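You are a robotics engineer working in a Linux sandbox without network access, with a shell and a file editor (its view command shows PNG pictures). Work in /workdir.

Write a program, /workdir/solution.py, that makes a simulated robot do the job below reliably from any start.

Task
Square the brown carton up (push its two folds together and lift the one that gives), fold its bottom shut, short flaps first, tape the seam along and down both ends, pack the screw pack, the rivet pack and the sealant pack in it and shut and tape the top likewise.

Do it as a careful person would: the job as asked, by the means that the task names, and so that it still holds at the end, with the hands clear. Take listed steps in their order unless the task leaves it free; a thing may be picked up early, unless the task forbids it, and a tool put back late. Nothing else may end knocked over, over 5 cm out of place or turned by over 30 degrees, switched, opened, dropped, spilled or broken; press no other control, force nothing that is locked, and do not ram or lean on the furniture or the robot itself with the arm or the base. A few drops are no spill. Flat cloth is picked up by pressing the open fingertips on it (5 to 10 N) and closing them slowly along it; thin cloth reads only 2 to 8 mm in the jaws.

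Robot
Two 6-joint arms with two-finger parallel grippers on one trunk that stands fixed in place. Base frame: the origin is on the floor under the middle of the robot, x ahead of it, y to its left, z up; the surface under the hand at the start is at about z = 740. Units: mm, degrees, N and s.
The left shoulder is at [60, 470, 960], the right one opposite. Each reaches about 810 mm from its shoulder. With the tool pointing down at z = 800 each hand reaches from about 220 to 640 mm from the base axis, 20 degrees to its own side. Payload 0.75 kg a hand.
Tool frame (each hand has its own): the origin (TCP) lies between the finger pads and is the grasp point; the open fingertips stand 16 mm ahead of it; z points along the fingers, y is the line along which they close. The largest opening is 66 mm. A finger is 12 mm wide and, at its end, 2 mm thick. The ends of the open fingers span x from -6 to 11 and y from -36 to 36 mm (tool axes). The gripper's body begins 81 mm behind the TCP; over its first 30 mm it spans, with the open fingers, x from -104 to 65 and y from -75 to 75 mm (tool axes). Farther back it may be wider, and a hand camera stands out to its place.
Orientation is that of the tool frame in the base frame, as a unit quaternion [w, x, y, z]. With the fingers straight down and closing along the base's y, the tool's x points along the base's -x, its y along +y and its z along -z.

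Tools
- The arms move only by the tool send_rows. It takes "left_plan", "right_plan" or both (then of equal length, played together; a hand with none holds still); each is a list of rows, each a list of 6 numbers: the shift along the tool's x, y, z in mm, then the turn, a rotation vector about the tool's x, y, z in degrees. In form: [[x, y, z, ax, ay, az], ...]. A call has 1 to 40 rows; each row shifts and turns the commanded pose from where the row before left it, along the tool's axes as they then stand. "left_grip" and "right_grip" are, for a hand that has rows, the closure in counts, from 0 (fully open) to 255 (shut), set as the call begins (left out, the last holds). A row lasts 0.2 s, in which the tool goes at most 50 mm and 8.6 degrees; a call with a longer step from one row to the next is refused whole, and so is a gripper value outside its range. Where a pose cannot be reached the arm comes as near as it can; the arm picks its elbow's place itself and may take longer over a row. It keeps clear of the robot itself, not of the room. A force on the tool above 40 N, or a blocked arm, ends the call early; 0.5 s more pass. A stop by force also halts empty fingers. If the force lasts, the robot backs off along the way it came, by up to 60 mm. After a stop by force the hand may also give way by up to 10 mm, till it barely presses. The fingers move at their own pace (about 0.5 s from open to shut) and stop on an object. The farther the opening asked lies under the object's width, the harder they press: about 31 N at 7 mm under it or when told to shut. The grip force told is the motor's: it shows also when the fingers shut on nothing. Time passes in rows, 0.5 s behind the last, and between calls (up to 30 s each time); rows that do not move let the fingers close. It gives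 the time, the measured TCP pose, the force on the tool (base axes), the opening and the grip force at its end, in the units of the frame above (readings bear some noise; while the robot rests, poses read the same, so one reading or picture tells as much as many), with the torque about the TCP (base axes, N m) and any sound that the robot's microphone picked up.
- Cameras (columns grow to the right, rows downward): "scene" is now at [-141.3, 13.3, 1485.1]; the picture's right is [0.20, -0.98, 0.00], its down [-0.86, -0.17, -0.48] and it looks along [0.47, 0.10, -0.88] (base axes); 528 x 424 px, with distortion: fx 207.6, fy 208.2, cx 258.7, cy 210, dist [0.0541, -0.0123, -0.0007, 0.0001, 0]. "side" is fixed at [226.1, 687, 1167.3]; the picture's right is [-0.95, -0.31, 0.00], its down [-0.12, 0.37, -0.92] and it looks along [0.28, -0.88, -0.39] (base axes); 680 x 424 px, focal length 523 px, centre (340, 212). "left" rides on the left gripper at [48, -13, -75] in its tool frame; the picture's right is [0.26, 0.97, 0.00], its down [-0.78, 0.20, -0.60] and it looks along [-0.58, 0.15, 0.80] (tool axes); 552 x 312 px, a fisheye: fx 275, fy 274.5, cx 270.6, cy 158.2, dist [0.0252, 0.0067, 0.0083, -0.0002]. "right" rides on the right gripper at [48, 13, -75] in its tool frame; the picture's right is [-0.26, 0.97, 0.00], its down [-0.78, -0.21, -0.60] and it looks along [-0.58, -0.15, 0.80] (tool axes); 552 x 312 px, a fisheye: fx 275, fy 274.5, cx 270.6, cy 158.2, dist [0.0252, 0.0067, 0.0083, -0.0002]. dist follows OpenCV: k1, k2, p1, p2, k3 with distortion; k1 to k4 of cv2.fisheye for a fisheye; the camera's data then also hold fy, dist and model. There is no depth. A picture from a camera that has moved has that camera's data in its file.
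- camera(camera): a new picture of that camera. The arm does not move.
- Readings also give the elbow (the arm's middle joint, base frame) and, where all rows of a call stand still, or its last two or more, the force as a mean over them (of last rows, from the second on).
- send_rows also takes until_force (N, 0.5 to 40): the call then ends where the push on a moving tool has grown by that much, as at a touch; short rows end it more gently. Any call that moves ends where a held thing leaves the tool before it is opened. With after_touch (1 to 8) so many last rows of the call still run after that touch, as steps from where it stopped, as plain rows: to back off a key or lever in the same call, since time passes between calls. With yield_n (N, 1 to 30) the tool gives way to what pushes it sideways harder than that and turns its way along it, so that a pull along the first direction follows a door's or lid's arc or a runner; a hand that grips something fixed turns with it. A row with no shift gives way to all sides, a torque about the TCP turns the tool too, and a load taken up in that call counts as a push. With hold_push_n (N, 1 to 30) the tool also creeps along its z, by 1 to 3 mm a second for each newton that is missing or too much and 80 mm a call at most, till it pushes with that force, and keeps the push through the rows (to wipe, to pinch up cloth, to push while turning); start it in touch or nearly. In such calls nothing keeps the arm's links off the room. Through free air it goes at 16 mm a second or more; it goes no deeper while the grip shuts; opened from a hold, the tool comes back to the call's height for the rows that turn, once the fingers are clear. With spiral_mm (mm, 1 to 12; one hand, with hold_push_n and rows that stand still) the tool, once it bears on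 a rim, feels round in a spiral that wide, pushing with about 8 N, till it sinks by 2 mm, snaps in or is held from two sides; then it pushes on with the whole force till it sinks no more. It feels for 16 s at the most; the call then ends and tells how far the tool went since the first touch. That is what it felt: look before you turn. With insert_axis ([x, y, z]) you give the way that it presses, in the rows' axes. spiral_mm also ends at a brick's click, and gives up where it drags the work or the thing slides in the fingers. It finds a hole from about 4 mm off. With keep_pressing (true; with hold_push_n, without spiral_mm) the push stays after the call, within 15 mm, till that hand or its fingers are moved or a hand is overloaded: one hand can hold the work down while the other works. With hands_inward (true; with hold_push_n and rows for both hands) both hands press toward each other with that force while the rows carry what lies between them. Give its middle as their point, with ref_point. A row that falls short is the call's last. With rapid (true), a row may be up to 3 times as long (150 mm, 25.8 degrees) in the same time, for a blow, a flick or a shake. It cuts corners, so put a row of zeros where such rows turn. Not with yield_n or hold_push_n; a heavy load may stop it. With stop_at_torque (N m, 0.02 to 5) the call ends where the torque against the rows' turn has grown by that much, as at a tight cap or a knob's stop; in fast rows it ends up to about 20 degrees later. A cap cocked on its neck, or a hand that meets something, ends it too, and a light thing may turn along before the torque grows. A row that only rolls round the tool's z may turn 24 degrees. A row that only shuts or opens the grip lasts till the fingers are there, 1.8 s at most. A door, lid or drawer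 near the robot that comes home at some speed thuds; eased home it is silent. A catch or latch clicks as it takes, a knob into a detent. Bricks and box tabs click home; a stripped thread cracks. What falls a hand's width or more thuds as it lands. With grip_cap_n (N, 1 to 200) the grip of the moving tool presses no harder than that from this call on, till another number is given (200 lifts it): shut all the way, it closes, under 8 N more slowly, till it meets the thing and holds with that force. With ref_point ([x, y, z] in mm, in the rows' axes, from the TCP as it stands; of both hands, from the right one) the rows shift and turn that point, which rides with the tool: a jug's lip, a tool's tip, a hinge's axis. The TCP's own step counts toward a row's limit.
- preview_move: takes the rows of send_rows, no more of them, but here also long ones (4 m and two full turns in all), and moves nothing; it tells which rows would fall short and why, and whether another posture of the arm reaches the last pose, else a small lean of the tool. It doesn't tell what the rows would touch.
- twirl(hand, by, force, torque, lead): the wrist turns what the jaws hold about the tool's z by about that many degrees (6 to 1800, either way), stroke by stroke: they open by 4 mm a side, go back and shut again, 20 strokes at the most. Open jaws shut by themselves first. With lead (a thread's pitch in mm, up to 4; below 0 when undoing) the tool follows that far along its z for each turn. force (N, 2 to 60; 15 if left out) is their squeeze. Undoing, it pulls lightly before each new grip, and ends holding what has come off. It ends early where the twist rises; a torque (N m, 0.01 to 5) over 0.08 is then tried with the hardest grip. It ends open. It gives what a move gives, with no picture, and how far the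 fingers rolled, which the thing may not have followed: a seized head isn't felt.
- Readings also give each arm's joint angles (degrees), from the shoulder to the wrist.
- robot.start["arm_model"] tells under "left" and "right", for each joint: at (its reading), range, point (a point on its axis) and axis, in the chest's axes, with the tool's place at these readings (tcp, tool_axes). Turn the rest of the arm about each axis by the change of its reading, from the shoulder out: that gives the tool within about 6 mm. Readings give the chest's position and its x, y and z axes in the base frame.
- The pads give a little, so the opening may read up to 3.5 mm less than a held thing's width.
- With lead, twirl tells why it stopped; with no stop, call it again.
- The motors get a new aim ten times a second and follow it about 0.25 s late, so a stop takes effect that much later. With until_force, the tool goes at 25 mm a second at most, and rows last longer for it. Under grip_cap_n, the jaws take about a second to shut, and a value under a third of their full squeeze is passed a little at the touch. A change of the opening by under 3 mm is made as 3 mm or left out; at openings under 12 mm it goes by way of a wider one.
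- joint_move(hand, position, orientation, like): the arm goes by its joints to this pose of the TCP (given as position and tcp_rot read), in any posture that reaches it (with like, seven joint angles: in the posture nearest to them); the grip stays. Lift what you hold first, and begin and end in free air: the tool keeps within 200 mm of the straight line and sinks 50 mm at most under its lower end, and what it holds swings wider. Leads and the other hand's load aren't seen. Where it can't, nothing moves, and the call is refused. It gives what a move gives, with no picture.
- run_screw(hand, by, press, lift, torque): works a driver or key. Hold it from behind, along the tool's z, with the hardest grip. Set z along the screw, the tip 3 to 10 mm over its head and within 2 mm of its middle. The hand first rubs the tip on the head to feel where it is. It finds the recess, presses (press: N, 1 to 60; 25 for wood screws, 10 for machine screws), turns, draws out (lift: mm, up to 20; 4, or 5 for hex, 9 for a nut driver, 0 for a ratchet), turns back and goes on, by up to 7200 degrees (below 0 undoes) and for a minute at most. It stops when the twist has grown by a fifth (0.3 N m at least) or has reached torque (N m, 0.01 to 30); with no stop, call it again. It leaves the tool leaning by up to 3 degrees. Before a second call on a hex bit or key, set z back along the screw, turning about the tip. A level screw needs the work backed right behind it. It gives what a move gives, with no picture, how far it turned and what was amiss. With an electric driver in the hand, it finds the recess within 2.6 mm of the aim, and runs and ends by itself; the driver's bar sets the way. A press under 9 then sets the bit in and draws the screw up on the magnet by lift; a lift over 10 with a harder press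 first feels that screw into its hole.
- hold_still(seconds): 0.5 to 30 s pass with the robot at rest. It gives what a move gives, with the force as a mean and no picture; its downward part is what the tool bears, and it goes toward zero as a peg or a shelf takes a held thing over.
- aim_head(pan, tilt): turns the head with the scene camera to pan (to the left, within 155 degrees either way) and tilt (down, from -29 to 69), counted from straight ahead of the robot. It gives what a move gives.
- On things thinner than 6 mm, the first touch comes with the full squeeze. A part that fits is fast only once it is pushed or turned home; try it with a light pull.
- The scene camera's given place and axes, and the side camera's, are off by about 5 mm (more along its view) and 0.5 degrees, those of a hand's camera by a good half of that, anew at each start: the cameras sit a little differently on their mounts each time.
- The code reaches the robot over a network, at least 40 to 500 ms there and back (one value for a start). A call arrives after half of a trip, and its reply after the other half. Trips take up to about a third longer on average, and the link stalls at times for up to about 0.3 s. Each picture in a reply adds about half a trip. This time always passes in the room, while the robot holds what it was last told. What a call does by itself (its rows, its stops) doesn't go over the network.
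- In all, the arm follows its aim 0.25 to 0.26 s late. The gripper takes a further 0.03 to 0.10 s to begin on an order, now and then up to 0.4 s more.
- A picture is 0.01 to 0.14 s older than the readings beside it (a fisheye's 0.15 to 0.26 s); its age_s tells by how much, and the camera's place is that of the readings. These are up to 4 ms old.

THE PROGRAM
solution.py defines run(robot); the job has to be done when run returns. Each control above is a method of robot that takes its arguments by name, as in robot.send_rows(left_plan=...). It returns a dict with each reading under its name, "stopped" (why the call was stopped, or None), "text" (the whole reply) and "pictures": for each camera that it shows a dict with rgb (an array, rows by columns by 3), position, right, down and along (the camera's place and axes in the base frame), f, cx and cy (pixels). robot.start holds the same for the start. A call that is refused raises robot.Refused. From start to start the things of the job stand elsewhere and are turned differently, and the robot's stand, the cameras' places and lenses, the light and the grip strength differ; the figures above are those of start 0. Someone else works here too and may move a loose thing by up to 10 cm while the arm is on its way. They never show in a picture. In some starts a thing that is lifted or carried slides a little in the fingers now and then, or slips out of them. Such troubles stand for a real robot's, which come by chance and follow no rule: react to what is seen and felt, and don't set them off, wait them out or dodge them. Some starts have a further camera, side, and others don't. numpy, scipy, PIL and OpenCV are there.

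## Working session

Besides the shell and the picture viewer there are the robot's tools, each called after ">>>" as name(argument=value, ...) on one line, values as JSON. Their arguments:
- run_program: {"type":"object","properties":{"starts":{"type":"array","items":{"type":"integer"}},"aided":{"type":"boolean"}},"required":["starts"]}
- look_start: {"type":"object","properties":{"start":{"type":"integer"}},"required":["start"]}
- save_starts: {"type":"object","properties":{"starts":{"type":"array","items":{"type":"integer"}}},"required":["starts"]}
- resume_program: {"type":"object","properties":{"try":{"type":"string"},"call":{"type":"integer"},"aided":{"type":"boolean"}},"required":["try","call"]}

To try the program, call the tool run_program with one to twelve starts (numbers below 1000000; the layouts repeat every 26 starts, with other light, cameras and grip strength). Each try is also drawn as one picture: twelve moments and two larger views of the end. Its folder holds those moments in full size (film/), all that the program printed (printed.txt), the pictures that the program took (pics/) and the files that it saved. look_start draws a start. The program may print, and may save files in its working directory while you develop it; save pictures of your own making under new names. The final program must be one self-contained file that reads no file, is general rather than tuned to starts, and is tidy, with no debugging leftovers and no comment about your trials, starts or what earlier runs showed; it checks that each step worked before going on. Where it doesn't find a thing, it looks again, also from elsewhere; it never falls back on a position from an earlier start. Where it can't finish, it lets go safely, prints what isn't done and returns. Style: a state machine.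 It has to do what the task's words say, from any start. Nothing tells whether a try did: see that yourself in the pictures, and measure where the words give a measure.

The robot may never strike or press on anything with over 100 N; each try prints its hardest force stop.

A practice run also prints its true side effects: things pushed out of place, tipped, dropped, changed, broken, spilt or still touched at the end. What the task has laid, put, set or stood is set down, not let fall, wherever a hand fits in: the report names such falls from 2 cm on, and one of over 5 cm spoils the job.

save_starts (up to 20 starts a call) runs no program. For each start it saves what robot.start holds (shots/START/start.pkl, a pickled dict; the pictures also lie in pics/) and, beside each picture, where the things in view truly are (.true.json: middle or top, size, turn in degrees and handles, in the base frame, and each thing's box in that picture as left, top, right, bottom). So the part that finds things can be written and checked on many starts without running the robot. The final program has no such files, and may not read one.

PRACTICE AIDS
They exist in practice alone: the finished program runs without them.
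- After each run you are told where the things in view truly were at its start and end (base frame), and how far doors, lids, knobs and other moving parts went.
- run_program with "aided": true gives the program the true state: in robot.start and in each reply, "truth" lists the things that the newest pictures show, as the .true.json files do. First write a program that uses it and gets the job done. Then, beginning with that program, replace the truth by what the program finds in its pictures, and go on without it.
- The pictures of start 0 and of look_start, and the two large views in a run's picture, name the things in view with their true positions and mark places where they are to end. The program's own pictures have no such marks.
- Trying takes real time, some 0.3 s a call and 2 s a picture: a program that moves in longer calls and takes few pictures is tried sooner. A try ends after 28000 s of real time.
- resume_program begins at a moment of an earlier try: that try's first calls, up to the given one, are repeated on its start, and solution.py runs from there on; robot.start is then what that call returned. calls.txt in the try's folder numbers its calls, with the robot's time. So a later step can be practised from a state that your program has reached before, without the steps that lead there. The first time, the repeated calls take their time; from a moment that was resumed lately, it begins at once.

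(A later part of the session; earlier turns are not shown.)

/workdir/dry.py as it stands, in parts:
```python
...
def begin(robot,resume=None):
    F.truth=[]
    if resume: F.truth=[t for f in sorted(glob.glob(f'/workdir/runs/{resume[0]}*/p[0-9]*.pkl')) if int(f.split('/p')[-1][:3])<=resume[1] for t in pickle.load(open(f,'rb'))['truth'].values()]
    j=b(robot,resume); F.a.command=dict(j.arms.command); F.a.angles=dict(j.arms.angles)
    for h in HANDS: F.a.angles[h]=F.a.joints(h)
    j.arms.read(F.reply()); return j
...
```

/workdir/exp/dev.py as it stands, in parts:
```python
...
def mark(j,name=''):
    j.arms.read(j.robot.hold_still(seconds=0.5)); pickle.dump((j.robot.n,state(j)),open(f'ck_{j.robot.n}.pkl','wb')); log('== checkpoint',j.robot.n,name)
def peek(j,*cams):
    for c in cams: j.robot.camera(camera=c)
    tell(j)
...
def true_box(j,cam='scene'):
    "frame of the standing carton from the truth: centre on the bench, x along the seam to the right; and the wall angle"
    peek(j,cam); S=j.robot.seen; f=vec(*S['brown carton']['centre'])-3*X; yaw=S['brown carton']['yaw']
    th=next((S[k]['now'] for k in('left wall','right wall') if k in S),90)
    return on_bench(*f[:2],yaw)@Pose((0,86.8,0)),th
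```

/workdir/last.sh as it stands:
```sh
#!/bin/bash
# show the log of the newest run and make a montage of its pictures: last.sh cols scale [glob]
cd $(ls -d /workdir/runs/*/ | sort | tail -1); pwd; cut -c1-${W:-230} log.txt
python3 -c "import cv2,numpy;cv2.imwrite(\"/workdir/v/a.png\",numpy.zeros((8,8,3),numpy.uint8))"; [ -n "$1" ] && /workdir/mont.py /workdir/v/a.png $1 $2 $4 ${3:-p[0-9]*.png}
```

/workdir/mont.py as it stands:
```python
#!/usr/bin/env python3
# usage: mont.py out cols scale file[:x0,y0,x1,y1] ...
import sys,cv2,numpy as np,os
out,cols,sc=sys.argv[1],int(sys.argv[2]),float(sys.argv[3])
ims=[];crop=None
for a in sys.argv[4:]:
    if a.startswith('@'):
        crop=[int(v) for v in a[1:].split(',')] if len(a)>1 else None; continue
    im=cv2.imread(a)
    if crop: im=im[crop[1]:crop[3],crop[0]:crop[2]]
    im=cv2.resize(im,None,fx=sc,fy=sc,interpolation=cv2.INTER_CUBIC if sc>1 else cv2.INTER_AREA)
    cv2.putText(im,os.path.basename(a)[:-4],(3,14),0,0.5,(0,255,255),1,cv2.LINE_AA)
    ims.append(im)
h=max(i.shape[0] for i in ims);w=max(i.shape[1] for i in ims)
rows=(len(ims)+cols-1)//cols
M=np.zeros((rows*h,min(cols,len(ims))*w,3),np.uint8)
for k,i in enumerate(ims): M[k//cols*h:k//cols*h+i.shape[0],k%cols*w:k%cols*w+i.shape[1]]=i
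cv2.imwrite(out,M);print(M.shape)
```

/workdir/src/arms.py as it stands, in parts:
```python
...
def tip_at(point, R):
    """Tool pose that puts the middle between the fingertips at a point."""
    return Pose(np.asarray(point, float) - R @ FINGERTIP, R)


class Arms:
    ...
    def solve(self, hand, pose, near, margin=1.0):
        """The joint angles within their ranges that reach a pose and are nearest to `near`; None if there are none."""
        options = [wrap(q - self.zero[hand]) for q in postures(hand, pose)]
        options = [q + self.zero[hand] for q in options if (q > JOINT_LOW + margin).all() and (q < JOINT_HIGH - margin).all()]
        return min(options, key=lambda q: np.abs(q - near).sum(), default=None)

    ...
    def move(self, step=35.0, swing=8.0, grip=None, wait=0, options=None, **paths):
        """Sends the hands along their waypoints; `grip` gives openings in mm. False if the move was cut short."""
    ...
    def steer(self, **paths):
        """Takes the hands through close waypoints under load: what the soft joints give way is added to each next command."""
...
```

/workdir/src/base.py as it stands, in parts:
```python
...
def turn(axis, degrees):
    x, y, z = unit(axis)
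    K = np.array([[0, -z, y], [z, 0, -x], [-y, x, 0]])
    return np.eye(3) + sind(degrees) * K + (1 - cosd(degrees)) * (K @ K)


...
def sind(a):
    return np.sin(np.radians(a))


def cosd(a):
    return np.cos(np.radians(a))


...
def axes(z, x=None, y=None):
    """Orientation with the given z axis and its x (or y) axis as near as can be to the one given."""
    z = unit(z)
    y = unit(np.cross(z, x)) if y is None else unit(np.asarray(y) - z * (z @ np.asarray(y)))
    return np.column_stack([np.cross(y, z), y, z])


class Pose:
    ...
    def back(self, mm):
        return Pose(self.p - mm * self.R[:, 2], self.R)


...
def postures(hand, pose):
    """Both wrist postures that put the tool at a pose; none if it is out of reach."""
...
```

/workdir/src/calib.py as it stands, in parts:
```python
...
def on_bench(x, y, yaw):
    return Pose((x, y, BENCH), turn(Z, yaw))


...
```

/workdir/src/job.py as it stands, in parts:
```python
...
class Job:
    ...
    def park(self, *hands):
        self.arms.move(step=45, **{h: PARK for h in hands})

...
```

>>> resume_program(try="033_start75", call=159, aided=true)

```text
start 75: the program crashed; ended at 279 s after 38 calls; force stops 0; side effects: parcel back bottom is still touched; parcel right bottom is still touched; picture: runs/035_start75/film.png
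truly, at the start (base frame, mm): brown carton middle [426.0, -145.0, 742.0], turned -90.0 degrees; screw pack middle [327.0, 110.0, 760.0], turned -103.0 degrees; brown carton inside top [382.0, -145.0, 828.0], turned -90.0 degrees; rivet pack middle [467.0, 156.0, 758.0], turned -95.0 degrees; sealant pack middle [556.0, 111.0, 757.0], turned -10.0 degrees; brown carton left wall middle [426.0, -110.0, 749.0], turned to 2.0 degrees (shut 90.0, open 0.0); brown carton left bottom flap middle [336.0, -110.0, 749.0], turned to 0.0 degrees (shut 90.0, open 0.0); brown carton front bottom flap middle [333.0, -145.0, 742.0], turned to 0.0 degrees (shut 90.0, open 0.0); brown carton back wall middle [427.0, -315.0, 752.0], turned to 178.0 degrees (shut 90.0, open 0.0); brown carton back bottom flap middle [334.0, -315.0, 752.0], turned to 0.0 degrees (shut 90.0, open 0.0); brown carton left top flap middle [516.0, -109.0, 749.0], turned to 0.0 degrees (shut 90.0, open 0.0); brown carton front top flap middle [520.0, -144.0, 742.0], turned to 0.0 degrees (shut 90.0, open 0.0); brown carton right bottom flap middle [338.0, -350.0, 745.0], turned to -0.0 degrees (shut 90.0, open 0.0); brown carton right wall middle [428.0, -350.0, 745.0], turned to 2.0 degrees (shut 90.0, open 0.0); brown carton back top flap middle [521.0, -314.0, 752.0], turned to 0.0 degrees (shut 90.0, open 0.0); brown carton right top flap middle [517.0, -349.0, 745.0], turned to -0.0 degrees (shut 90.0, open 0.0)
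truly, at the end (base frame, mm): brown carton middle [464.0, -189.0, 845.0], turned 25.0 degrees; screw pack middle [327.0, 110.0, 760.0], turned -103.0 degrees; brown carton inside top [415.0, -261.0, 889.0], turned 25.0 degrees; rivet pack middle [467.0, 156.0, 758.0], turned -95.0 degrees; sealant pack middle [556.0, 111.0, 757.0], turned -10.0 degrees; brown carton back bottom flap middle [363.0, -338.0, 928.0], turned to -1.0 degrees (shut 90.0, open 0.0); brown carton front top flap middle [424.0, -104.0, 845.0], turned to 1.3 degrees (shut 90.0, open 0.0); brown carton back wall middle [325.0, -252.0, 927.0], turned to 87.5 degrees (shut 90.0, open 0.0); brown carton right top flap middle [414.0, -113.0, 991.0], turned to -1.2 degrees (shut 90.0, open 0.0); brown carton right bottom flap middle [454.0, -250.0, 953.0], turned to 83.9 degrees (shut 90.0, open 0.0); brown carton right wall middle [451.0, -195.0, 991.0], turned to 92.5 degrees (shut 90.0, open 0.0); brown carton left bottom flap middle [380.0, -290.0, 818.0], turned to 76.3 degrees (shut 90.0, open 0.0); brown carton back top flap middle [286.0, -167.0, 927.0], turned to -0.5 degrees (shut 90.0, open 0.0); brown carton front bottom flap middle [506.0, -273.0, 843.0], turned to -4.7 degrees (shut 90.0, open 0.0); brown carton left top flap middle [301.0, -165.0, 782.0], turned to 0.9 degrees (shut 90.0, open 0.0); brown carton left wall middle [338.0, -247.0, 781.0], turned to 92.5 degrees (shut 90.0, open 0.0)
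truly, parts that move: brown carton left wall turns from 90 (shut) to 0 (open) degrees: 2 at the start, 2 to 92.8 on the way, 92.5 at the end; brown carton left bottom flap turns from 90 (shut) to 0 (open) degrees: 0 at the start, 0 to 100.6 on the way, 76.3 at the end; brown carton front bottom flap turns from 90 (shut) to 0 (open) degrees: 0 at the start, -12.1 to 0.3 on the way, -4.7 at the end; brown carton back wall turns from 90 (shut) to 0 (open) degrees: 178 at the start, 87.2 to 178 on the way, 87.5 at the end; brown carton back bottom flap turns from 90 (shut) to 0 (open) degrees: 0 at the start, -1 to 51.9 on the way, -1 at the end; brown carton left top flap turns from 90 (shut) to 0 (open) degrees: 0 at the start, 0 to 3.4 on the way, 0.9 at the end; brown carton front top flap turns from 90 (shut) to 0 (open) degrees: 0 at the start, -1.3 to 2.1 on the way, 1.3 at the end; brown carton right bottom flap turns from 90 (shut) to 0 (open) degrees: -0 at the start, -0 to 104.9 on the way, 83.9 at the end
Traceback (most recent call last):
  File "solution.py", line 27, in run
    a.move(left=[Q(-80,30,75),Q(-60,0,85)],step=20); a.move(left=Q(-60,0,25),grip=dict(left=66),step=10); peek(j,'scene')
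    ~~~~~~^^^^^^^^^^^^^^^^^^^^^^^^^^^^^^^^^^^^^^^^^
  File "/workdir/src/arms.py", line 94, in move
    rows = {h: r + r[-1:] * wait for h, r in self.trace(paths, step, swing).items()}
                                             ~~~~~~~~~~^^^^^^^^^^^^^^^^^^^^
  File "/workdir/src/arms.py", line 71, in trace
    raise Trouble(f"the {h} hand cannot get to {goal.p.round()}")
dev.Trouble: the left hand cannot get to [ 360. -141. 1023.]
```

```bash
cd /workdir && ./last.sh 6 1.3 "p*_scene.png" @130,110,330,290
```

```text
/workdir/runs/035_start75
   truth@160: [carton 332 -164 877 y-80 t90] lbf=61 lw=89 rbf=104 rw=89
#161 t225 L[313 -81 986] e[1 2 0] a1 F[-2 3 0] w35.3
#162 t226 L[304 -34 1011] e[0 -4 -3] a0 F[3 -6 -3] w35.3
#163 t230 L[394 -81 940] e[6 0 12] a1 F[0 0 5] w13.7
   truth@164: [carton 331 -164 876 y-80 t90] lbf=94 lw=88 rbf=105 rw=88
#165 t232 R[422 -224 1038] e[0 0 -8] a1 F[0 -1 -3] w55.5
#166 t234 R[514 -217 1048] e[1 -3 1] a1 F[-9 -5 -4] w43.7
#167 t234 R[516 -213 1028] e[5 -2 -10] a1 F[11 6 3] w43.7
#168 t237 R[515 -203 947] e[5 -4 8] a1 F[0 -2 4] w43.7
   truth@169: [carton 329 -164 876 y-81 t90] lbf=95 lw=88 rbf=84 rw=88
#170 t239 R[513 -199 946] e[3 0 7] a1 F[0 -1 5] w2.7
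   truth@171: [carton 333 -166 876 y-79 t90] lbf=96 lw=88 rbf=85 rw=88
== checkpoint 172 
[67.3 86.5 22.9]
#173 t242 R[511 -200 946] e[3 0 8] a1 F[2 1 10] w3.4
   truth@174: Kbf=10 [carton 335 -167 876 y-79 t90] lbf=96 lw=88 rbf=86 rw=88
#175 t244 R[509 -202 944] e[5 -2 8] a1 F[4 2 10] w3.4
   truth@176: Kbf=25 [carton 340 -167 877 y-81 t90] fbf=-12 lbf=98 lw=90 rbf=86 rw=90
#177 t246 R[508 -200 942] e[5 0 8] a1 F[2 2 7] w3.4
   truth@178: Kbf=37 [carton 342 -169 876 y-81 t90] fbf=-9 lbf=101 lw=91 rbf=87 rw=91
#179 t248 R[506 -200 939] e[4 0 7] a1 F[3 3 6] w3.4
   truth@180: Kbf=47 [carton 342 -169 876 y-81 t90] fbf=-9 lbf=101 lw=91 rbf=90 rw=91
== checkpoint 181 
#182 t252 L[443 -57 991] e[5 0 5] a1 F[7 -6 4] w0.0
#183 t253 L[444 -54 987] e[11 2 3] a1 F[10 -8 6] w0.0
   truth@184: Kbf=52 [carton 341 -169 876 y-80 t90] fbf=-7 lbf=88 lw=91 rbf=91 rw=91
#185 t255 R[505 -200 940] e[3 0 8] a1 F[-1 -1 2] w15.6
#186 t258 R[427 -224 1034] e[1 -4 -10] a2 F[1 1 -4] w16.0
   truth@187: Kbf=19 [carton 316 -192 875 y-81 t56] fbf=-7 lbf=82 lw=90 rbf=88 rw=90
#188 t261 L[428 -56 915] e[9 5 1] a1 F[5 -4 2] w0.0
   truth@189: Kbf=19 [carton 293 -226 895 y-77 t69] fbf=-7 lbf=82 lw=90 rbf=90 rw=90
== checkpoint 190 
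#191 t269 R[321 -365 1057] e[-1 -2 2] a1 F[1 0 -1] w35.3
#192 t271 R[317 -317 1001] e[7 -5 14] a3 F[0 -7 16] w35.7
#193 t272 R[304 -308 980] e[1 -1 7] a1 F[1 0 1] w35.3
#194 t274 R[303 -308 979] e[1 -1 5] a1 F[0 -1 2] w2.7
   truth@195: Kbf=10 [carton 472 -247 900 y97 t91] fbf=-7 lbf=77 ltf=3 lw=90 rbf=83 rw=90
#196 t278 R[378 -305 981] e[17 -5 32] a11 F[1 -3 27] w10.6
   truth@197: [carton 464 -189 845 y25 t59] fbf=-5 lbf=76 lw=92 rbf=84 rw=92
(702, 1560, 3)
```

View /workdir/v/a.png

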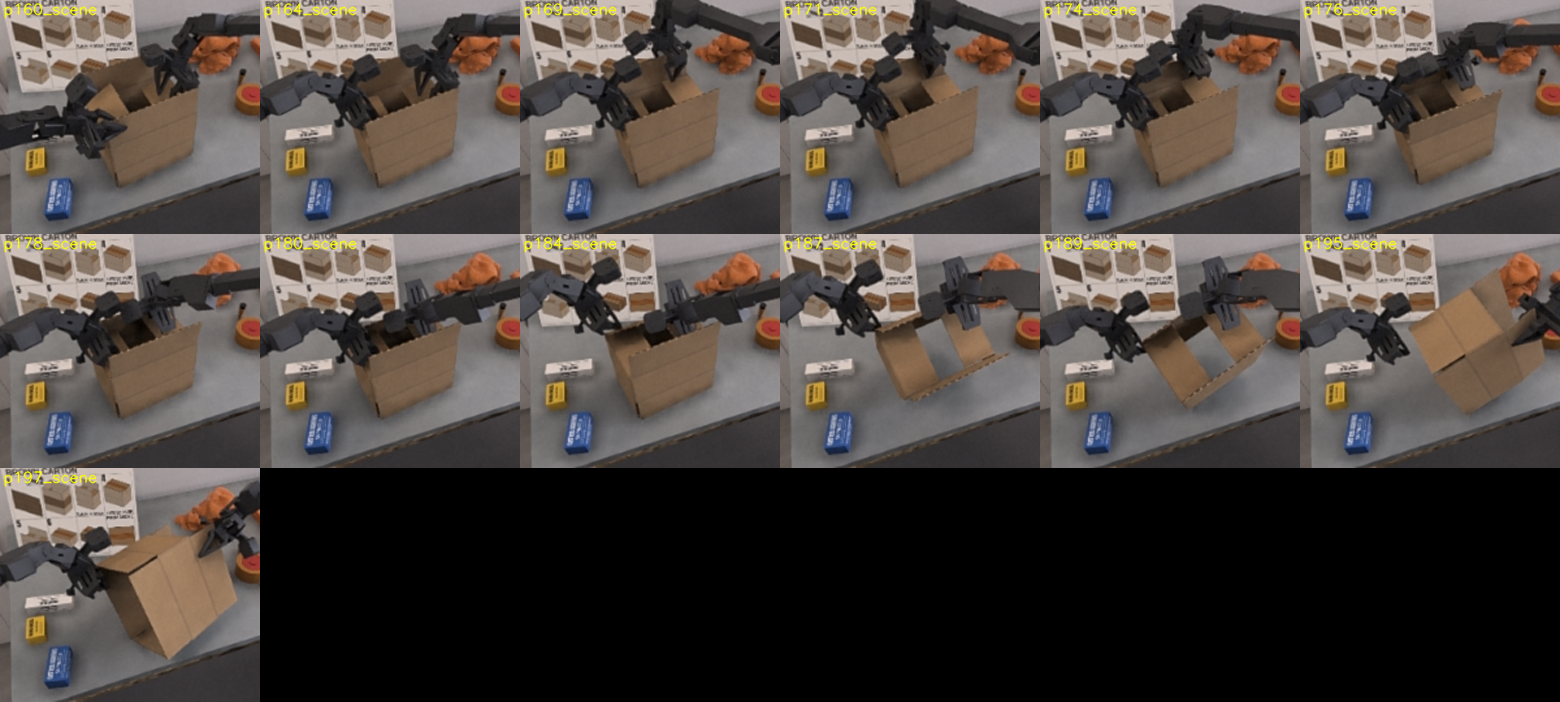

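```bash
cd /workdir && cp solution.py exp/fold3.py
cat > solution.py <<'EOF'
import sys; sys.path.insert(0,'/workdir/exp')
from geo import *
def run(robot):
    j=begin(robot,('035',181)); a=j.arms
    def here():
        nonlocal H
        j.box=true_box(j)[0]; H=j.box+183.2*Z; assert abs(j.robot.seen['brown carton']['tilt']-90)<12
    H=None; here()
    def G(s,phi,x,r,t,dz=0,eye=-X): return H@Pose((0,s*86.8,3.6+dz),turn(X,s*phi))@Pose((x,0,r),axes((-sind(t),0,-cosd(t)),x=eye))
    def Q(x,y,h,t=35): return H@tip_at((x,y,h),axes((sind(t),0,-cosd(t)),x=-X))
    Bk=lambda f,dz=0:G(1,f,-88,60,-62,dz)
    F=lambda f,dz=0:G(-1,f,88,60,62,dz)
    a.move(left=[Q(-90,0,30,40),Q(-150,10,55,55),Bk(46)+-62*H.R[:,0]],step=20); a.move(grip=dict(left=30)); a.steer(left=[Bk(46)+-55*H.R[:,0]])
    a.steer(left=[Bk(46)]); peek(j,'scene'); a.move(grip=dict(left=0),wait=3); here()
    T=a.at('right').back(6); a.move(grip=dict(right=18),right=T,wait=1); a.move(right=[T+90*H.R[:,0],T+120*H.R[:,0]+60*Z],step=20); here(); mark(j)
    a.move(right=a.solve('right',F(0).back(70)+30*Z,vec(0,0,110,60,80,60)),grip=dict(right=36))
    a.move(right=[F(0).back(55)+10*Z,F(0)],step=15); a.steer(right=[F(0)]); a.move(grip=dict(right=0),wait=3); here()
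    a.move(right=[F(f,-6) for f in (20,40,67)],left=Bk(67,-6),swing=4); here()
    a.move(right=F(35),swing=4); a.move(grip=dict(right=30),wait=1); a.move(right=a.aim('right')+65*H.R[:,0],step=15); here()
    arc=lambda s,x,f,r,t,dy=0,press=0:Q(x,s*(86.8-r*sind(f)+6*cosd(f))+dy,3.6+r*cosd(f)+4*sind(f)-press,t)
    a.move(right=[arc(-1,135,15,85,-35),arc(-1,75,15,75,-30)],grip=dict(right=0))
    a.move(right=[arc(-1,75,f,68,-30,0,p) for f,p in ((35,0),(55,8),(75,18),(90,35))],step=10); here()
    a.move(left=Bk(35),swing=4); a.move(grip=dict(left=30),wait=1); a.move(left=a.aim('left')+-65*H.R[:,0],step=15); here(); mark(j)
    a.move(left=[arc(1,-150,12,85,42,-33),arc(1,-75,12,72,40,-33)],grip=dict(left=66))
    a.move(left=[arc(1,-75,f,r,35,-33,p) for f,p,r in ((35,0,62),(55,10,58),(75,25,55),(90,45,53))],step=10); here()
    a.move(right=a.aim('right')+120*Z); j.park('right'); here(); peek(j,'side'); mark(j)
EOF
./dry.py -v | cut -c1-110
```

```text
Traceback (most recent call last):
  File "/workdir/./dry.py", line 37, in <module>
    runpy.run_path('/workdir/solution.py')['run'](F); print('dry ok, time',round(F.t))
    ~~~~~~~~~~~~~~~~~~~~~~~~~~~~~~~~~~~~~~~~~~~~~^^^
  File "/workdir/solution.py", line 13, in run
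    a.move(left=[Q(-90,0,30,40),Q(-150,10,55,55),Bk(46)+-62*H.R[:,0]],step=20); a.move(grip=dict(left=30)); a.steer(left=[Bk(46)+-55*H.R[:,0]])
    ~~~~~~^^^^^^^^^^^^^^^^^^^^^^^^^^^^^^^^^^^^^^^^^^^^^^^^^^^^^^^^^^^^^^^^^^^^
  File "/workdir/src/arms.py", line 94, in move
    rows = {h: r + r[-1:] * wait for h, r in self.trace(paths, step, swing).items()}
                                             ~~~~~~~~~~^^^^^^^^^^^^^^^^^^^^
  File "/workdir/src/arms.py", line 71, in trace
    raise Trouble(f"the {h} hand cannot get to {goal.p.round()}")
dev.Trouble: the left hand cannot get to [444.  -0. 968.]
```

```bash
cd /workdir && python3 - <<'EOF'
import sys; sys.path.insert(0,'/workdir/exp')
from geo import *
H=on_bench(425,-155,-81)+183.2*Z
def G(s,phi,x,r,t,dz=0,eye=-X): return H@Pose((0,s*86.8,3.6+dz),turn(X,s*phi))@Pose((x,0,r),axes((-sind(t),0,-cosd(t)),x=eye))
for t in (35,45,62,80):
  for f in (35,46,67): print(t,f,postures('left',G(1,f,-88,60,-t))[0].round(),postures('left',G(1,f,-150,60,-t))[0].round())
EOF
```

```text
35 35 [ 56.  36.  64. -19.  34. -25.] [ 53.  25.  84. -19.  25. -26.]
35 46 [ 59.  35.  72. -46.  28.  -4.] [ 56.  24.  90. -57.  21.   6.]
35 67 [  64.   38.   81. -100.   34.   38.] [  62.   28.   99. -113.   35.   53.]
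45 35 [ 53.  33.  73.  -5.  19. -39.] [ 50.  23.  90.   6.  12. -52.]
45 46 [ 56.  33.  80. -52.  12.   1.] [ 53.  23.  96. -86.   7.  34.]
45 67 [  61.   36.   88. -125.   26.   61.] [  58.   27.  104. -140.   30.   76.]
62 35 [  48.   33.   82.   96.   14. -140.] [  44.   24.   97.  111.   20. -159.]
62 46 [ 51.  33.  86. 138.  13. 169.] [ 47.  24. 101. 141.  20. 163.]
62 67 [ 54.  35.  92. 178.  27. 112.] [ 50.  28. 107. 172.  34. 117.]
80 35 [  44.   38.   83.  121.   37. -168.] [  39.   30.   97.  123.   44. -173.]
80 46 [ 45.  38.  86. 129.  38. 174.] [ 40.  31. 100. 129.  45. 170.]
80 67 [ 47.  40.  90. 141.  42. 142.] [ 42.  33. 104. 140.  49. 139.]
```

```bash
cd /workdir && sed -i "s/G(1,f,-88,60,-62,dz)/G(1,f,-88,60,-72,dz)/; s/Q(-150,10,55,55),Bk(46)+-62\*H.R\[:,0\]\]/Q(-150,10,55,50),a.solve('left',Bk(46)+-65*H.R[:,0],vec(45,30,90,-40,-30,0))]/" solution.py && ./dry.py -v | cut -c1-110 | tail -19
```

```text
t15 r [ 518 -320 998] [ 20 -0 118 -22 10 -61] |J5|>6
t22 r [ 367 -317 1051] [ -4 -1 114 60 89 64] |J5|>12
t24 r [ 358 -256 988] [ 7 4 122 67 75 57] |J5|>75
t25 r [ 358 -256 988] [ 7 4 122 67 75 57] |J5|>75
t26 r [ 358 -256 988] [ 7 4 122 67 75 57] |J5|>75
t31 l [456 -51 953] [ 49 37 93 -22 -37 -50] |J5|>30 r [ 412 -247 945] [ 7 37 91 65 103 116] |J5|>76
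t33 r [ 392 -250 977] [ 7 21 103 62 91 91] |J5|>91
t34 r [ 392 -250 977] [ 7 21 103 62 91 91] |J5|>91
t36 r [ 402 -315 976] [ -2 22 101 57 98 88] |J5|>92
t38 r [ 370 -250 1014] [ 20 -1 106 32 71 93] |J5|>71
t42 r [ 424 -242 910] [ 19 15 105 36 58 82] |J5|>58
t44 l [471 -51 984] [ 45 35 84 -60 -28 16] |J5|>28
t45 l [471 -51 984] [ 45 35 84 -60 -28 16] |J5|>28
t47 l [461 14 985] [ 40 26 99 -56 -35 9] |J5|>30
t51 l [ 454 -60 1016] [ 46 46 36 -153 -67 141] |J5|>28
t54 l [412 -67 903] [ 51 44 59 -155 -49 139] |J5|>49
t56 r [ 423 -242 1030] [19 8 91 31 76 94] |J5|>63
t59 r [ 377 -469 1176] [ -0 -15 85 1 94 0] |J5|>78
dry ok, time 59
```

```bash
cd /workdir && sed -i "s/a.move(left=\[arc(1,-150,12,85,42,-33),/a.move(left=[a.solve('left',arc(1,-150,12,85,42,-33),PARK),/" solution.py && ./dry.py
```

```text
dry ok, time 59
```

>>> resume_program(try="035_start75", call=181, aided=true)

```text
start 75: the program ran to its end; ended at 315 s after 39 calls; force stops 1, the hardest at 41 N; side effects: parcel back bottom is still touched; parcel front bottom is still touched; picture: runs/036_start75/film.png
truly, at the start (base frame, mm): brown carton middle [426.0, -145.0, 742.0], turned -90.0 degrees; screw pack middle [327.0, 110.0, 760.0], turned -103.0 degrees; brown carton inside top [382.0, -145.0, 828.0], turned -90.0 degrees; rivet pack middle [467.0, 156.0, 758.0], turned -95.0 degrees; sealant pack middle [556.0, 111.0, 757.0], turned -10.0 degrees; brown carton left wall middle [426.0, -110.0, 749.0], turned to 2.0 degrees (shut 90.0, open 0.0); brown carton left bottom flap middle [336.0, -110.0, 749.0], turned to 0.0 degrees (shut 90.0, open 0.0); brown carton front bottom flap middle [333.0, -145.0, 742.0], turned to 0.0 degrees (shut 90.0, open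 0.0); brown carton back wall middle [427.0, -315.0, 752.0], turned to 178.0 degrees (shut 90.0, open 0.0); brown carton back bottom flap middle [334.0, -315.0, 752.0], turned to 0.0 degrees (shut 90.0, open 0.0); brown carton left top flap middle [516.0, -109.0, 749.0], turned to 0.0 degrees (shut 90.0, open 0.0); brown carton front top flap middle [520.0, -144.0, 742.0], turned to 0.0 degrees (shut 90.0, open 0.0); brown carton right bottom flap middle [338.0, -350.0, 745.0], turned to -0.0 degrees (shut 90.0, open 0.0); brown carton right wall middle [428.0, -350.0, 745.0], turned to 2.0 degrees (shut 90.0, open 0.0); brown carton back top flap middle [521.0, -314.0, 752.0], turned to 0.0 degrees (shut 90.0, open 0.0); brown carton right top flap middle [517.0, -349.0, 745.0], turned to -0.0 degrees (shut 90.0, open 0.0)
truly, at the end (base frame, mm): brown carton middle [362.0, -164.0, 876.0], turned -72.0 degrees; screw pack middle [327.0, 110.0, 760.0], turned -103.0 degrees; brown carton inside top [444.0, -138.0, 921.0], turned -72.0 degrees; rivet pack middle [467.0, 156.0, 758.0], turned -95.0 degrees; sealant pack middle [556.0, 111.0, 757.0], turned -10.0 degrees; brown carton left bottom flap middle [421.0, -61.0, 923.0], turned to 90.0 degrees (shut 90.0, open 0.0); brown carton back bottom flap middle [485.0, -121.0, 930.0], turned to 86.7 degrees (shut 90.0, open 0.0); brown carton left wall middle [407.0, -20.0, 876.0], turned to 91.1 degrees (shut 90.0, open 0.0); brown carton front bottom flap middle [403.0, -151.0, 927.0], turned to 90.3 degrees (shut 90.0, open 0.0); brown carton back wall middle [526.0, -108.0, 876.0], turned to 88.9 degrees (shut 90.0, open 0.0); brown carton right bottom flap middle [467.0, -211.0, 923.0], turned to 90.0 degrees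 (shut 90.0, open 0.0); brown carton left top flap middle [407.0, -20.0, 787.0], turned to 0.0 degrees (shut 90.0, open 0.0); brown carton back top flap middle [526.0, -108.0, 783.0], turned to 0.5 degrees (shut 90.0, open 0.0); brown carton front top flap middle [363.0, -164.0, 783.0], turned to 2.3 degrees (shut 90.0, open 0.0); brown carton right wall middle [481.0, -252.0, 876.0], turned to 91.1 degrees (shut 90.0, open 0.0); brown carton right top flap middle [481.0, -252.0, 787.0], turned to -0.0 degrees (shut 90.0, open 0.0)
truly, parts that move: brown carton left wall turns from 90 (shut) to 0 (open) degrees: 2 at the start, 2 to 91.2 on the way, 91.1 at the end; brown carton left bottom flap turns from 90 (shut) to 0 (open) degrees: 0 at the start, 0 to 100.6 on the way, 90 at the end; brown carton front bottom flap turns from 90 (shut) to 0 (open) degrees: 0 at the start, -12.1 to 90.3 on the way, 90.3 at the end; brown carton back wall turns from 90 (shut) to 0 (open) degrees: 178 at the start, 88.8 to 178 on the way, 88.9 at the end; brown carton back bottom flap turns from 90 (shut) to 0 (open) degrees: 0 at the start, -0.8 to 87.1 on the way, 86.7 at the end; brown carton left top flap turns from 90 (shut) to 0 (open) degrees: 0 at the start, 0 to 0 on the way, 0 at the end; brown carton front top flap turns from 90 (shut) to 0 (open) degrees: 0 at the start, -11.5 to 5.6 on the way, 2.3 at the end; brown carton right bottom flap turns from 90 (shut) to 0 (open) degrees: -0 at the start, -0 to 104.9 on the way, 90 at the end
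```

```bash
cd /workdir && ./last.sh 6 1.3 "p*_scene.png" @130,110,330,290
```

```text
/workdir/runs/036_start75
   truth@182: Kbf=47 [carton 342 -169 876 y-81 t90] fbf=-9 lbf=101 lw=91 rbf=90 rw=91
#183 t256 L[443 -1 976] e[-1 -4 7] a1 F[0 -2 3] w13.7
#184 t257 L[443 -1 975] e[-1 -3 6] a1 F[0 -1 2] w30.4
#185 t257 L[447 0 964] e[0 3 1] a0 F[-5 5 0] w30.4
#186 t259 L[454 -61 969] e[1 4 2] a0 F[-4 6 1] w30.4
   truth@187: Kbf=47 [carton 342 -168 876 y-81 t90] fbf=-7 lbf=88 lw=91 rbf=90 rw=91
#188 t261 L[454 -63 968] e[1 2 1] a0 F[-4 6 1] w2.7
   truth@189: Kbf=47 [carton 342 -167 877 y-81 t90] fbf=-7 lbf=88 lw=90 rbf=90 rw=90
#190 t262 R[504 -203 943] e[3 -1 0] a0 F[5 3 -1] w17.9
#191 t266 R[517 -320 994] e[-3 1 -9] a2 F[1 -2 -2] w18.2
   truth@192: Kbf=44 [carton 333 -163 876 y-82 t90] fbf=-7 lbf=84 lw=88 rbf=89 rw=88
== checkpoint 193 
#194 t274 R[349 -311 1046] e[-1 0 -3] a1 F[1 1 -1] w36.5
#195 t276 R[343 -253 993] e[0 -3 7] a1 F[0 -1 3] w36.5
#196 t277 R[342 -249 986] e[0 -2 6] a1 F[1 0 3] w36.5
#197 t279 R[342 -249 985] e[1 -2 5] a1 F[1 -1 2] w2.7
   truth@198: Kbf=44 [carton 335 -162 876 y-82 t90] lbf=84 lw=88 rbf=89 rw=88
#199 t283 L[438 -61 954] e[1 -2 10] a1 F[1 0 4] w3.4 R[400 -239 953] e[1 2 9] a2 F[-2 0 6] w2.7
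   truth@200: Kbf=62 [carton 338 -162 876 y-80 t90] fbf=63 ftf=6 lbf=89 lw=89 rbf=89 rw=89
#201 t286 R[387 -243 974] e[3 0 -2] a1 F[7 1 0] w2.7
#202 t288 R[386 -243 975] e[2 0 -1] a1 F[0 0 -0] w29.6
#203 t290 R[394 -305 978] e[-2 2 2] a1 F[-4 0 0] w29.6
   truth@204: Kbf=64 [carton 341 -163 877 y-79 t90] fbf=30 lbf=88 lw=89 rbf=89 rw=89
#205 t292 R[367 -247 1013] e[-1 -3 0] a1 F[1 -1 -0] w0.0
#206 t296 R[428 -226 955] e[6 8 47] a6 F[-8 -7 35] w0.0
   truth@207: Kbf=67 Ktf=12 [carton 362 -157 875 y-75 t90] fbf=75 ftf=-12 lbf=89 lw=89 rbf=89 rw=89
#208 t297 L[460 -44 955] e[-8 -6 -21] a26 F[0 1 2] w2.7 stopped in row 5 (right hand): passed its limit at 41 N (the readings are from after the stop)
#209 t298 L[461 -44 961] e[1 1 7] a1 F[1 1 5] w28.5
#210 t300 L[441 15 945] e[-2 -4 -9] a1 F[4 -4 -3] w29.6
   truth@211: Kbf=38 [carton 362 -158 876 y-73 t90] fbf=74 lbf=88 lw=91 rbf=89 rw=91
== checkpoint 212 
#213 t305 L[458 -38 1007] e[-3 2 -6] a1 F[-7 8 -2] w65.7
#214 t309 L[435 -56 947] e[17 -1 46] a6 F[1 4 24] w65.0
   truth@215: Kbf=87 [carton 362 -164 876 y-72 t90] fbf=90 lbf=90 lw=91 rbf=90 rw=91
#216 t310 R[419 -233 1066] e[-2 1 38] a5 F[0 1 -2] w0.0
#217 t314 R[358 -480 1192] e[-15 -11 17] a7 F[0 1 -1] w0.0
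   truth@218: Kbf=87 [carton 362 -164 876 y-72 t90] fbf=90 lbf=90 lw=91 rbf=90 rw=91
   truth@219: Kbf=87 [carton 362 -164 876 y-72 t90] fbf=90 lbf=90 lw=91 rbf=90 rw=91
== checkpoint 220 
(468, 1560, 3)
```

View /workdir/v/a.png

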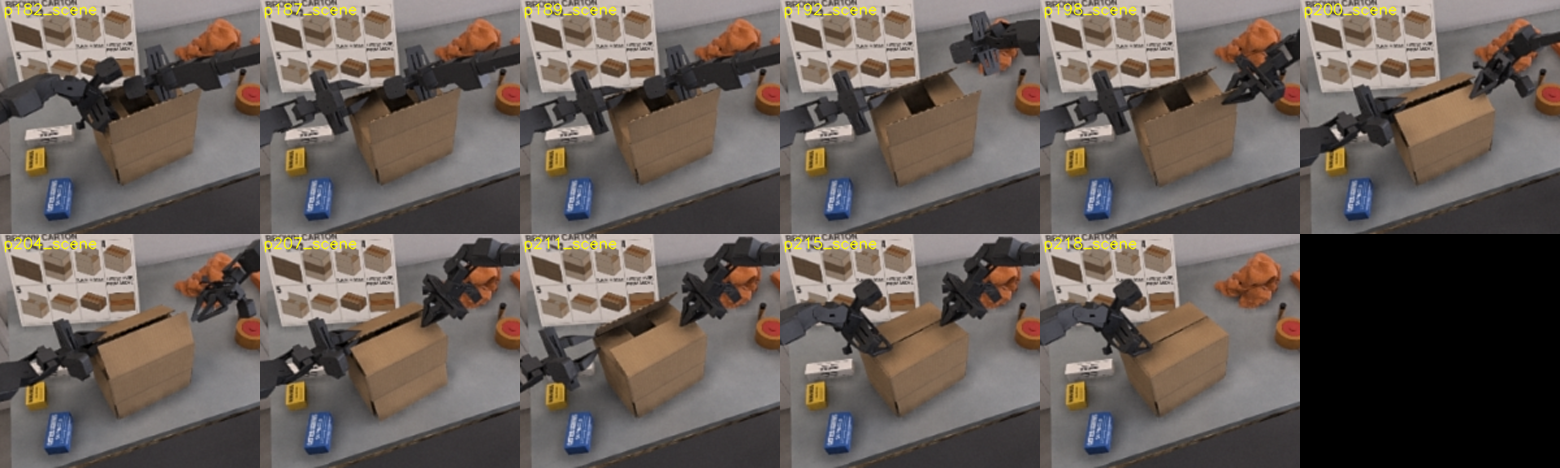

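```bash
cd /workdir && cp solution.py exp/fold4.py
cat runs/018*/solution.py; cat runs/020*/solution.py; cut -c1-150 runs/020*/log.txt | tail -22; ls runs/017*/*.png runs/020*/p*.png | xargs -n1 basename | tr '\n' ' '
```

```text
import sys; sys.path.insert(0,'/workdir/exp')
from dev import *
ROLLER=vec(141.5,-51,29)
def run(robot):
    j=begin(robot,('010',33)); a=j.arms
    G=on_bench(443,-568,16); al=30
    grasp=Pose((-62,-17.6,27),axes((sind(al),0,-cosd(al)),x=-X)); j.grasp=grasp
    T=G@grasp
    L=tip_at((420,-80,746),axes((.3,-.4,-1),x=-X))
    a.move(right=a.solve('right',T.back(80),PARK),left=a.solve('left',L+60*Z,PARK),grip=dict(right=50,left=60))
    a.move(right=T,left=L-0*Z if 0 else L+(-8*Z),step=12); a.move(grip=dict(right=0),wait=3); peek(j,'side','right')
    a.move(right=T+120*Z,step=12); peek(j,'side','right')
    def gun(p,lean,d=-X):
        R=axes(np.cross(Z,d),x=-cosd(lean)*Z-sind(lean)*d); return Pose(vec(*p)-R@ROLLER,R)@grasp
    a.move(right=T+260*Z)
    a.move(right=gun((530,-300,860),45),step=20,swing=5); peek(j,'side','right'); log(a.angles['right'])
    mark(j)
    a.move(right=gun((530,-300,760),45),step=8); peek(j,'side','right')
    for x in (480,400):
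        a.move(right=gun((x,-300,760),45),step=8); peek(j,'side')
    mark(j)
    a.move(right=gun((370,-300,830),45),step=8); peek(j,'side')
    a.move(right=gun((390,-300,840),30),step=8); peek(j,'side')
    a.move(right=gun((390,-300,850),0),step=8); peek(j,'side')
    a.move(right=gun((390,-300,880),-10),step=8); peek(j,'side','right')
import sys; sys.path.insert(0,'/workdir/exp')
from dev import *
ROLLER=vec(141.5,-51,29)
def run(robot):
    j=begin(robot,('018',46)); a=j.arms
    al=38
    grasp=Pose((-62,-17.6,27),axes((sind(al),0,-cosd(al)),x=-X))
    def gun(p,lean,d=-X):
        R=axes(np.cross(Z,d),x=-cosd(lean)*Z-sind(lean)*d); return Pose(vec(*p)-R@ROLLER,R)@grasp
    a.move(left=a.aim('left')+60*Z); j.park('left')
    a.move(right=gun((440,-115,800),15),step=20)
    for z in (755,735):
        a.move(right=gun((440,-115,z),15),step=8); peek(j,'side')
    for x in (410,350):
        a.move(right=gun((x,-115,740),15),step=8); peek(j,'side')
    mark(j)
    a.move(right=gun((340,-115,830),25),step=8); peek(j,'side')
    a.move(right=gun((330,-115,830),-20),step=8); peek(j,'side')
    a.move(right=gun((330,-200,830),-50),step=12); peek(j,'side')
    a.move(right=[gun((380,-280,800),-60),gun((380,-280,735),-60),gun((320,-280,735),-60),gun((320,-280,800),-60)],step=12); peek(j,'side')
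#47 t89 L[417 -71 799] e[-2 3 -14] a1 F[4 -6 -2] w60.0
#48 t93 L[376 472 1172] e[2 2 -3] a1 F[4 -1 3] w60.0
#49 t96 R[416 -116 999] e[-4 -3 -6] a1 F[-5 -4 -5] w21.7
#50 t98 R[421 -112 971] e[2 1 10] a1 F[0 0 5] w21.7
   truth@51: [carton 428 -148 742 y-90 t0] [gun 458 -112 913 y7 t92]
#52 t99 R[423 -104 968] e[3 9 28] a4 F[1 2 14] w21.7
   truth@53: [carton 428 -148 742 y-90 t0] [gun 460 -107 912 y-5 t89]
#54 t101 R[399 -109 964] e[9 3 19] a3 F[3 2 8] w22.4
   truth@55: [carton 428 -148 742 y-90 t0] [gun 440 -114 913 y-6 t88]
#56 t104 R[339 -111 961] e[9 2 16] a3 F[4 1 9] w23.6
   truth@57: [carton 428 -148 742 y-90 t0] [gun 383 -115 912 y-5 t88]
== checkpoint 58 
#59 t108 R[285 -114 1018] e[1 -1 -10] a1 F[4 4 -6] w21.7
   truth@60: [carton 428 -148 742 y-90 t0] [gun 329 -119 969 y-7 t87]
#61 t113 R[428 -115 1004] e[-3 -2 -6] a1 F[-6 -3 -5] w21.7
   truth@62: [carton 428 -148 742 y-90 t0] [gun 426 -119 941 y-172 t87]
#63 t116 R[505 -198 928] e[-2 1 -7] a1 F[-10 -2 -3] w21.7
   truth@64: [carton 428 -148 742 y-90 t0] [gun 473 -202 876 y-176 t88]
film.png p035_right.png p037_right.png p039_right.png p041_right.png p043_right.png p045_right.png p051_side.png p053_side.png p055_side.png p057_side.png p060_side.png p062_side.png p064_side.png 
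```

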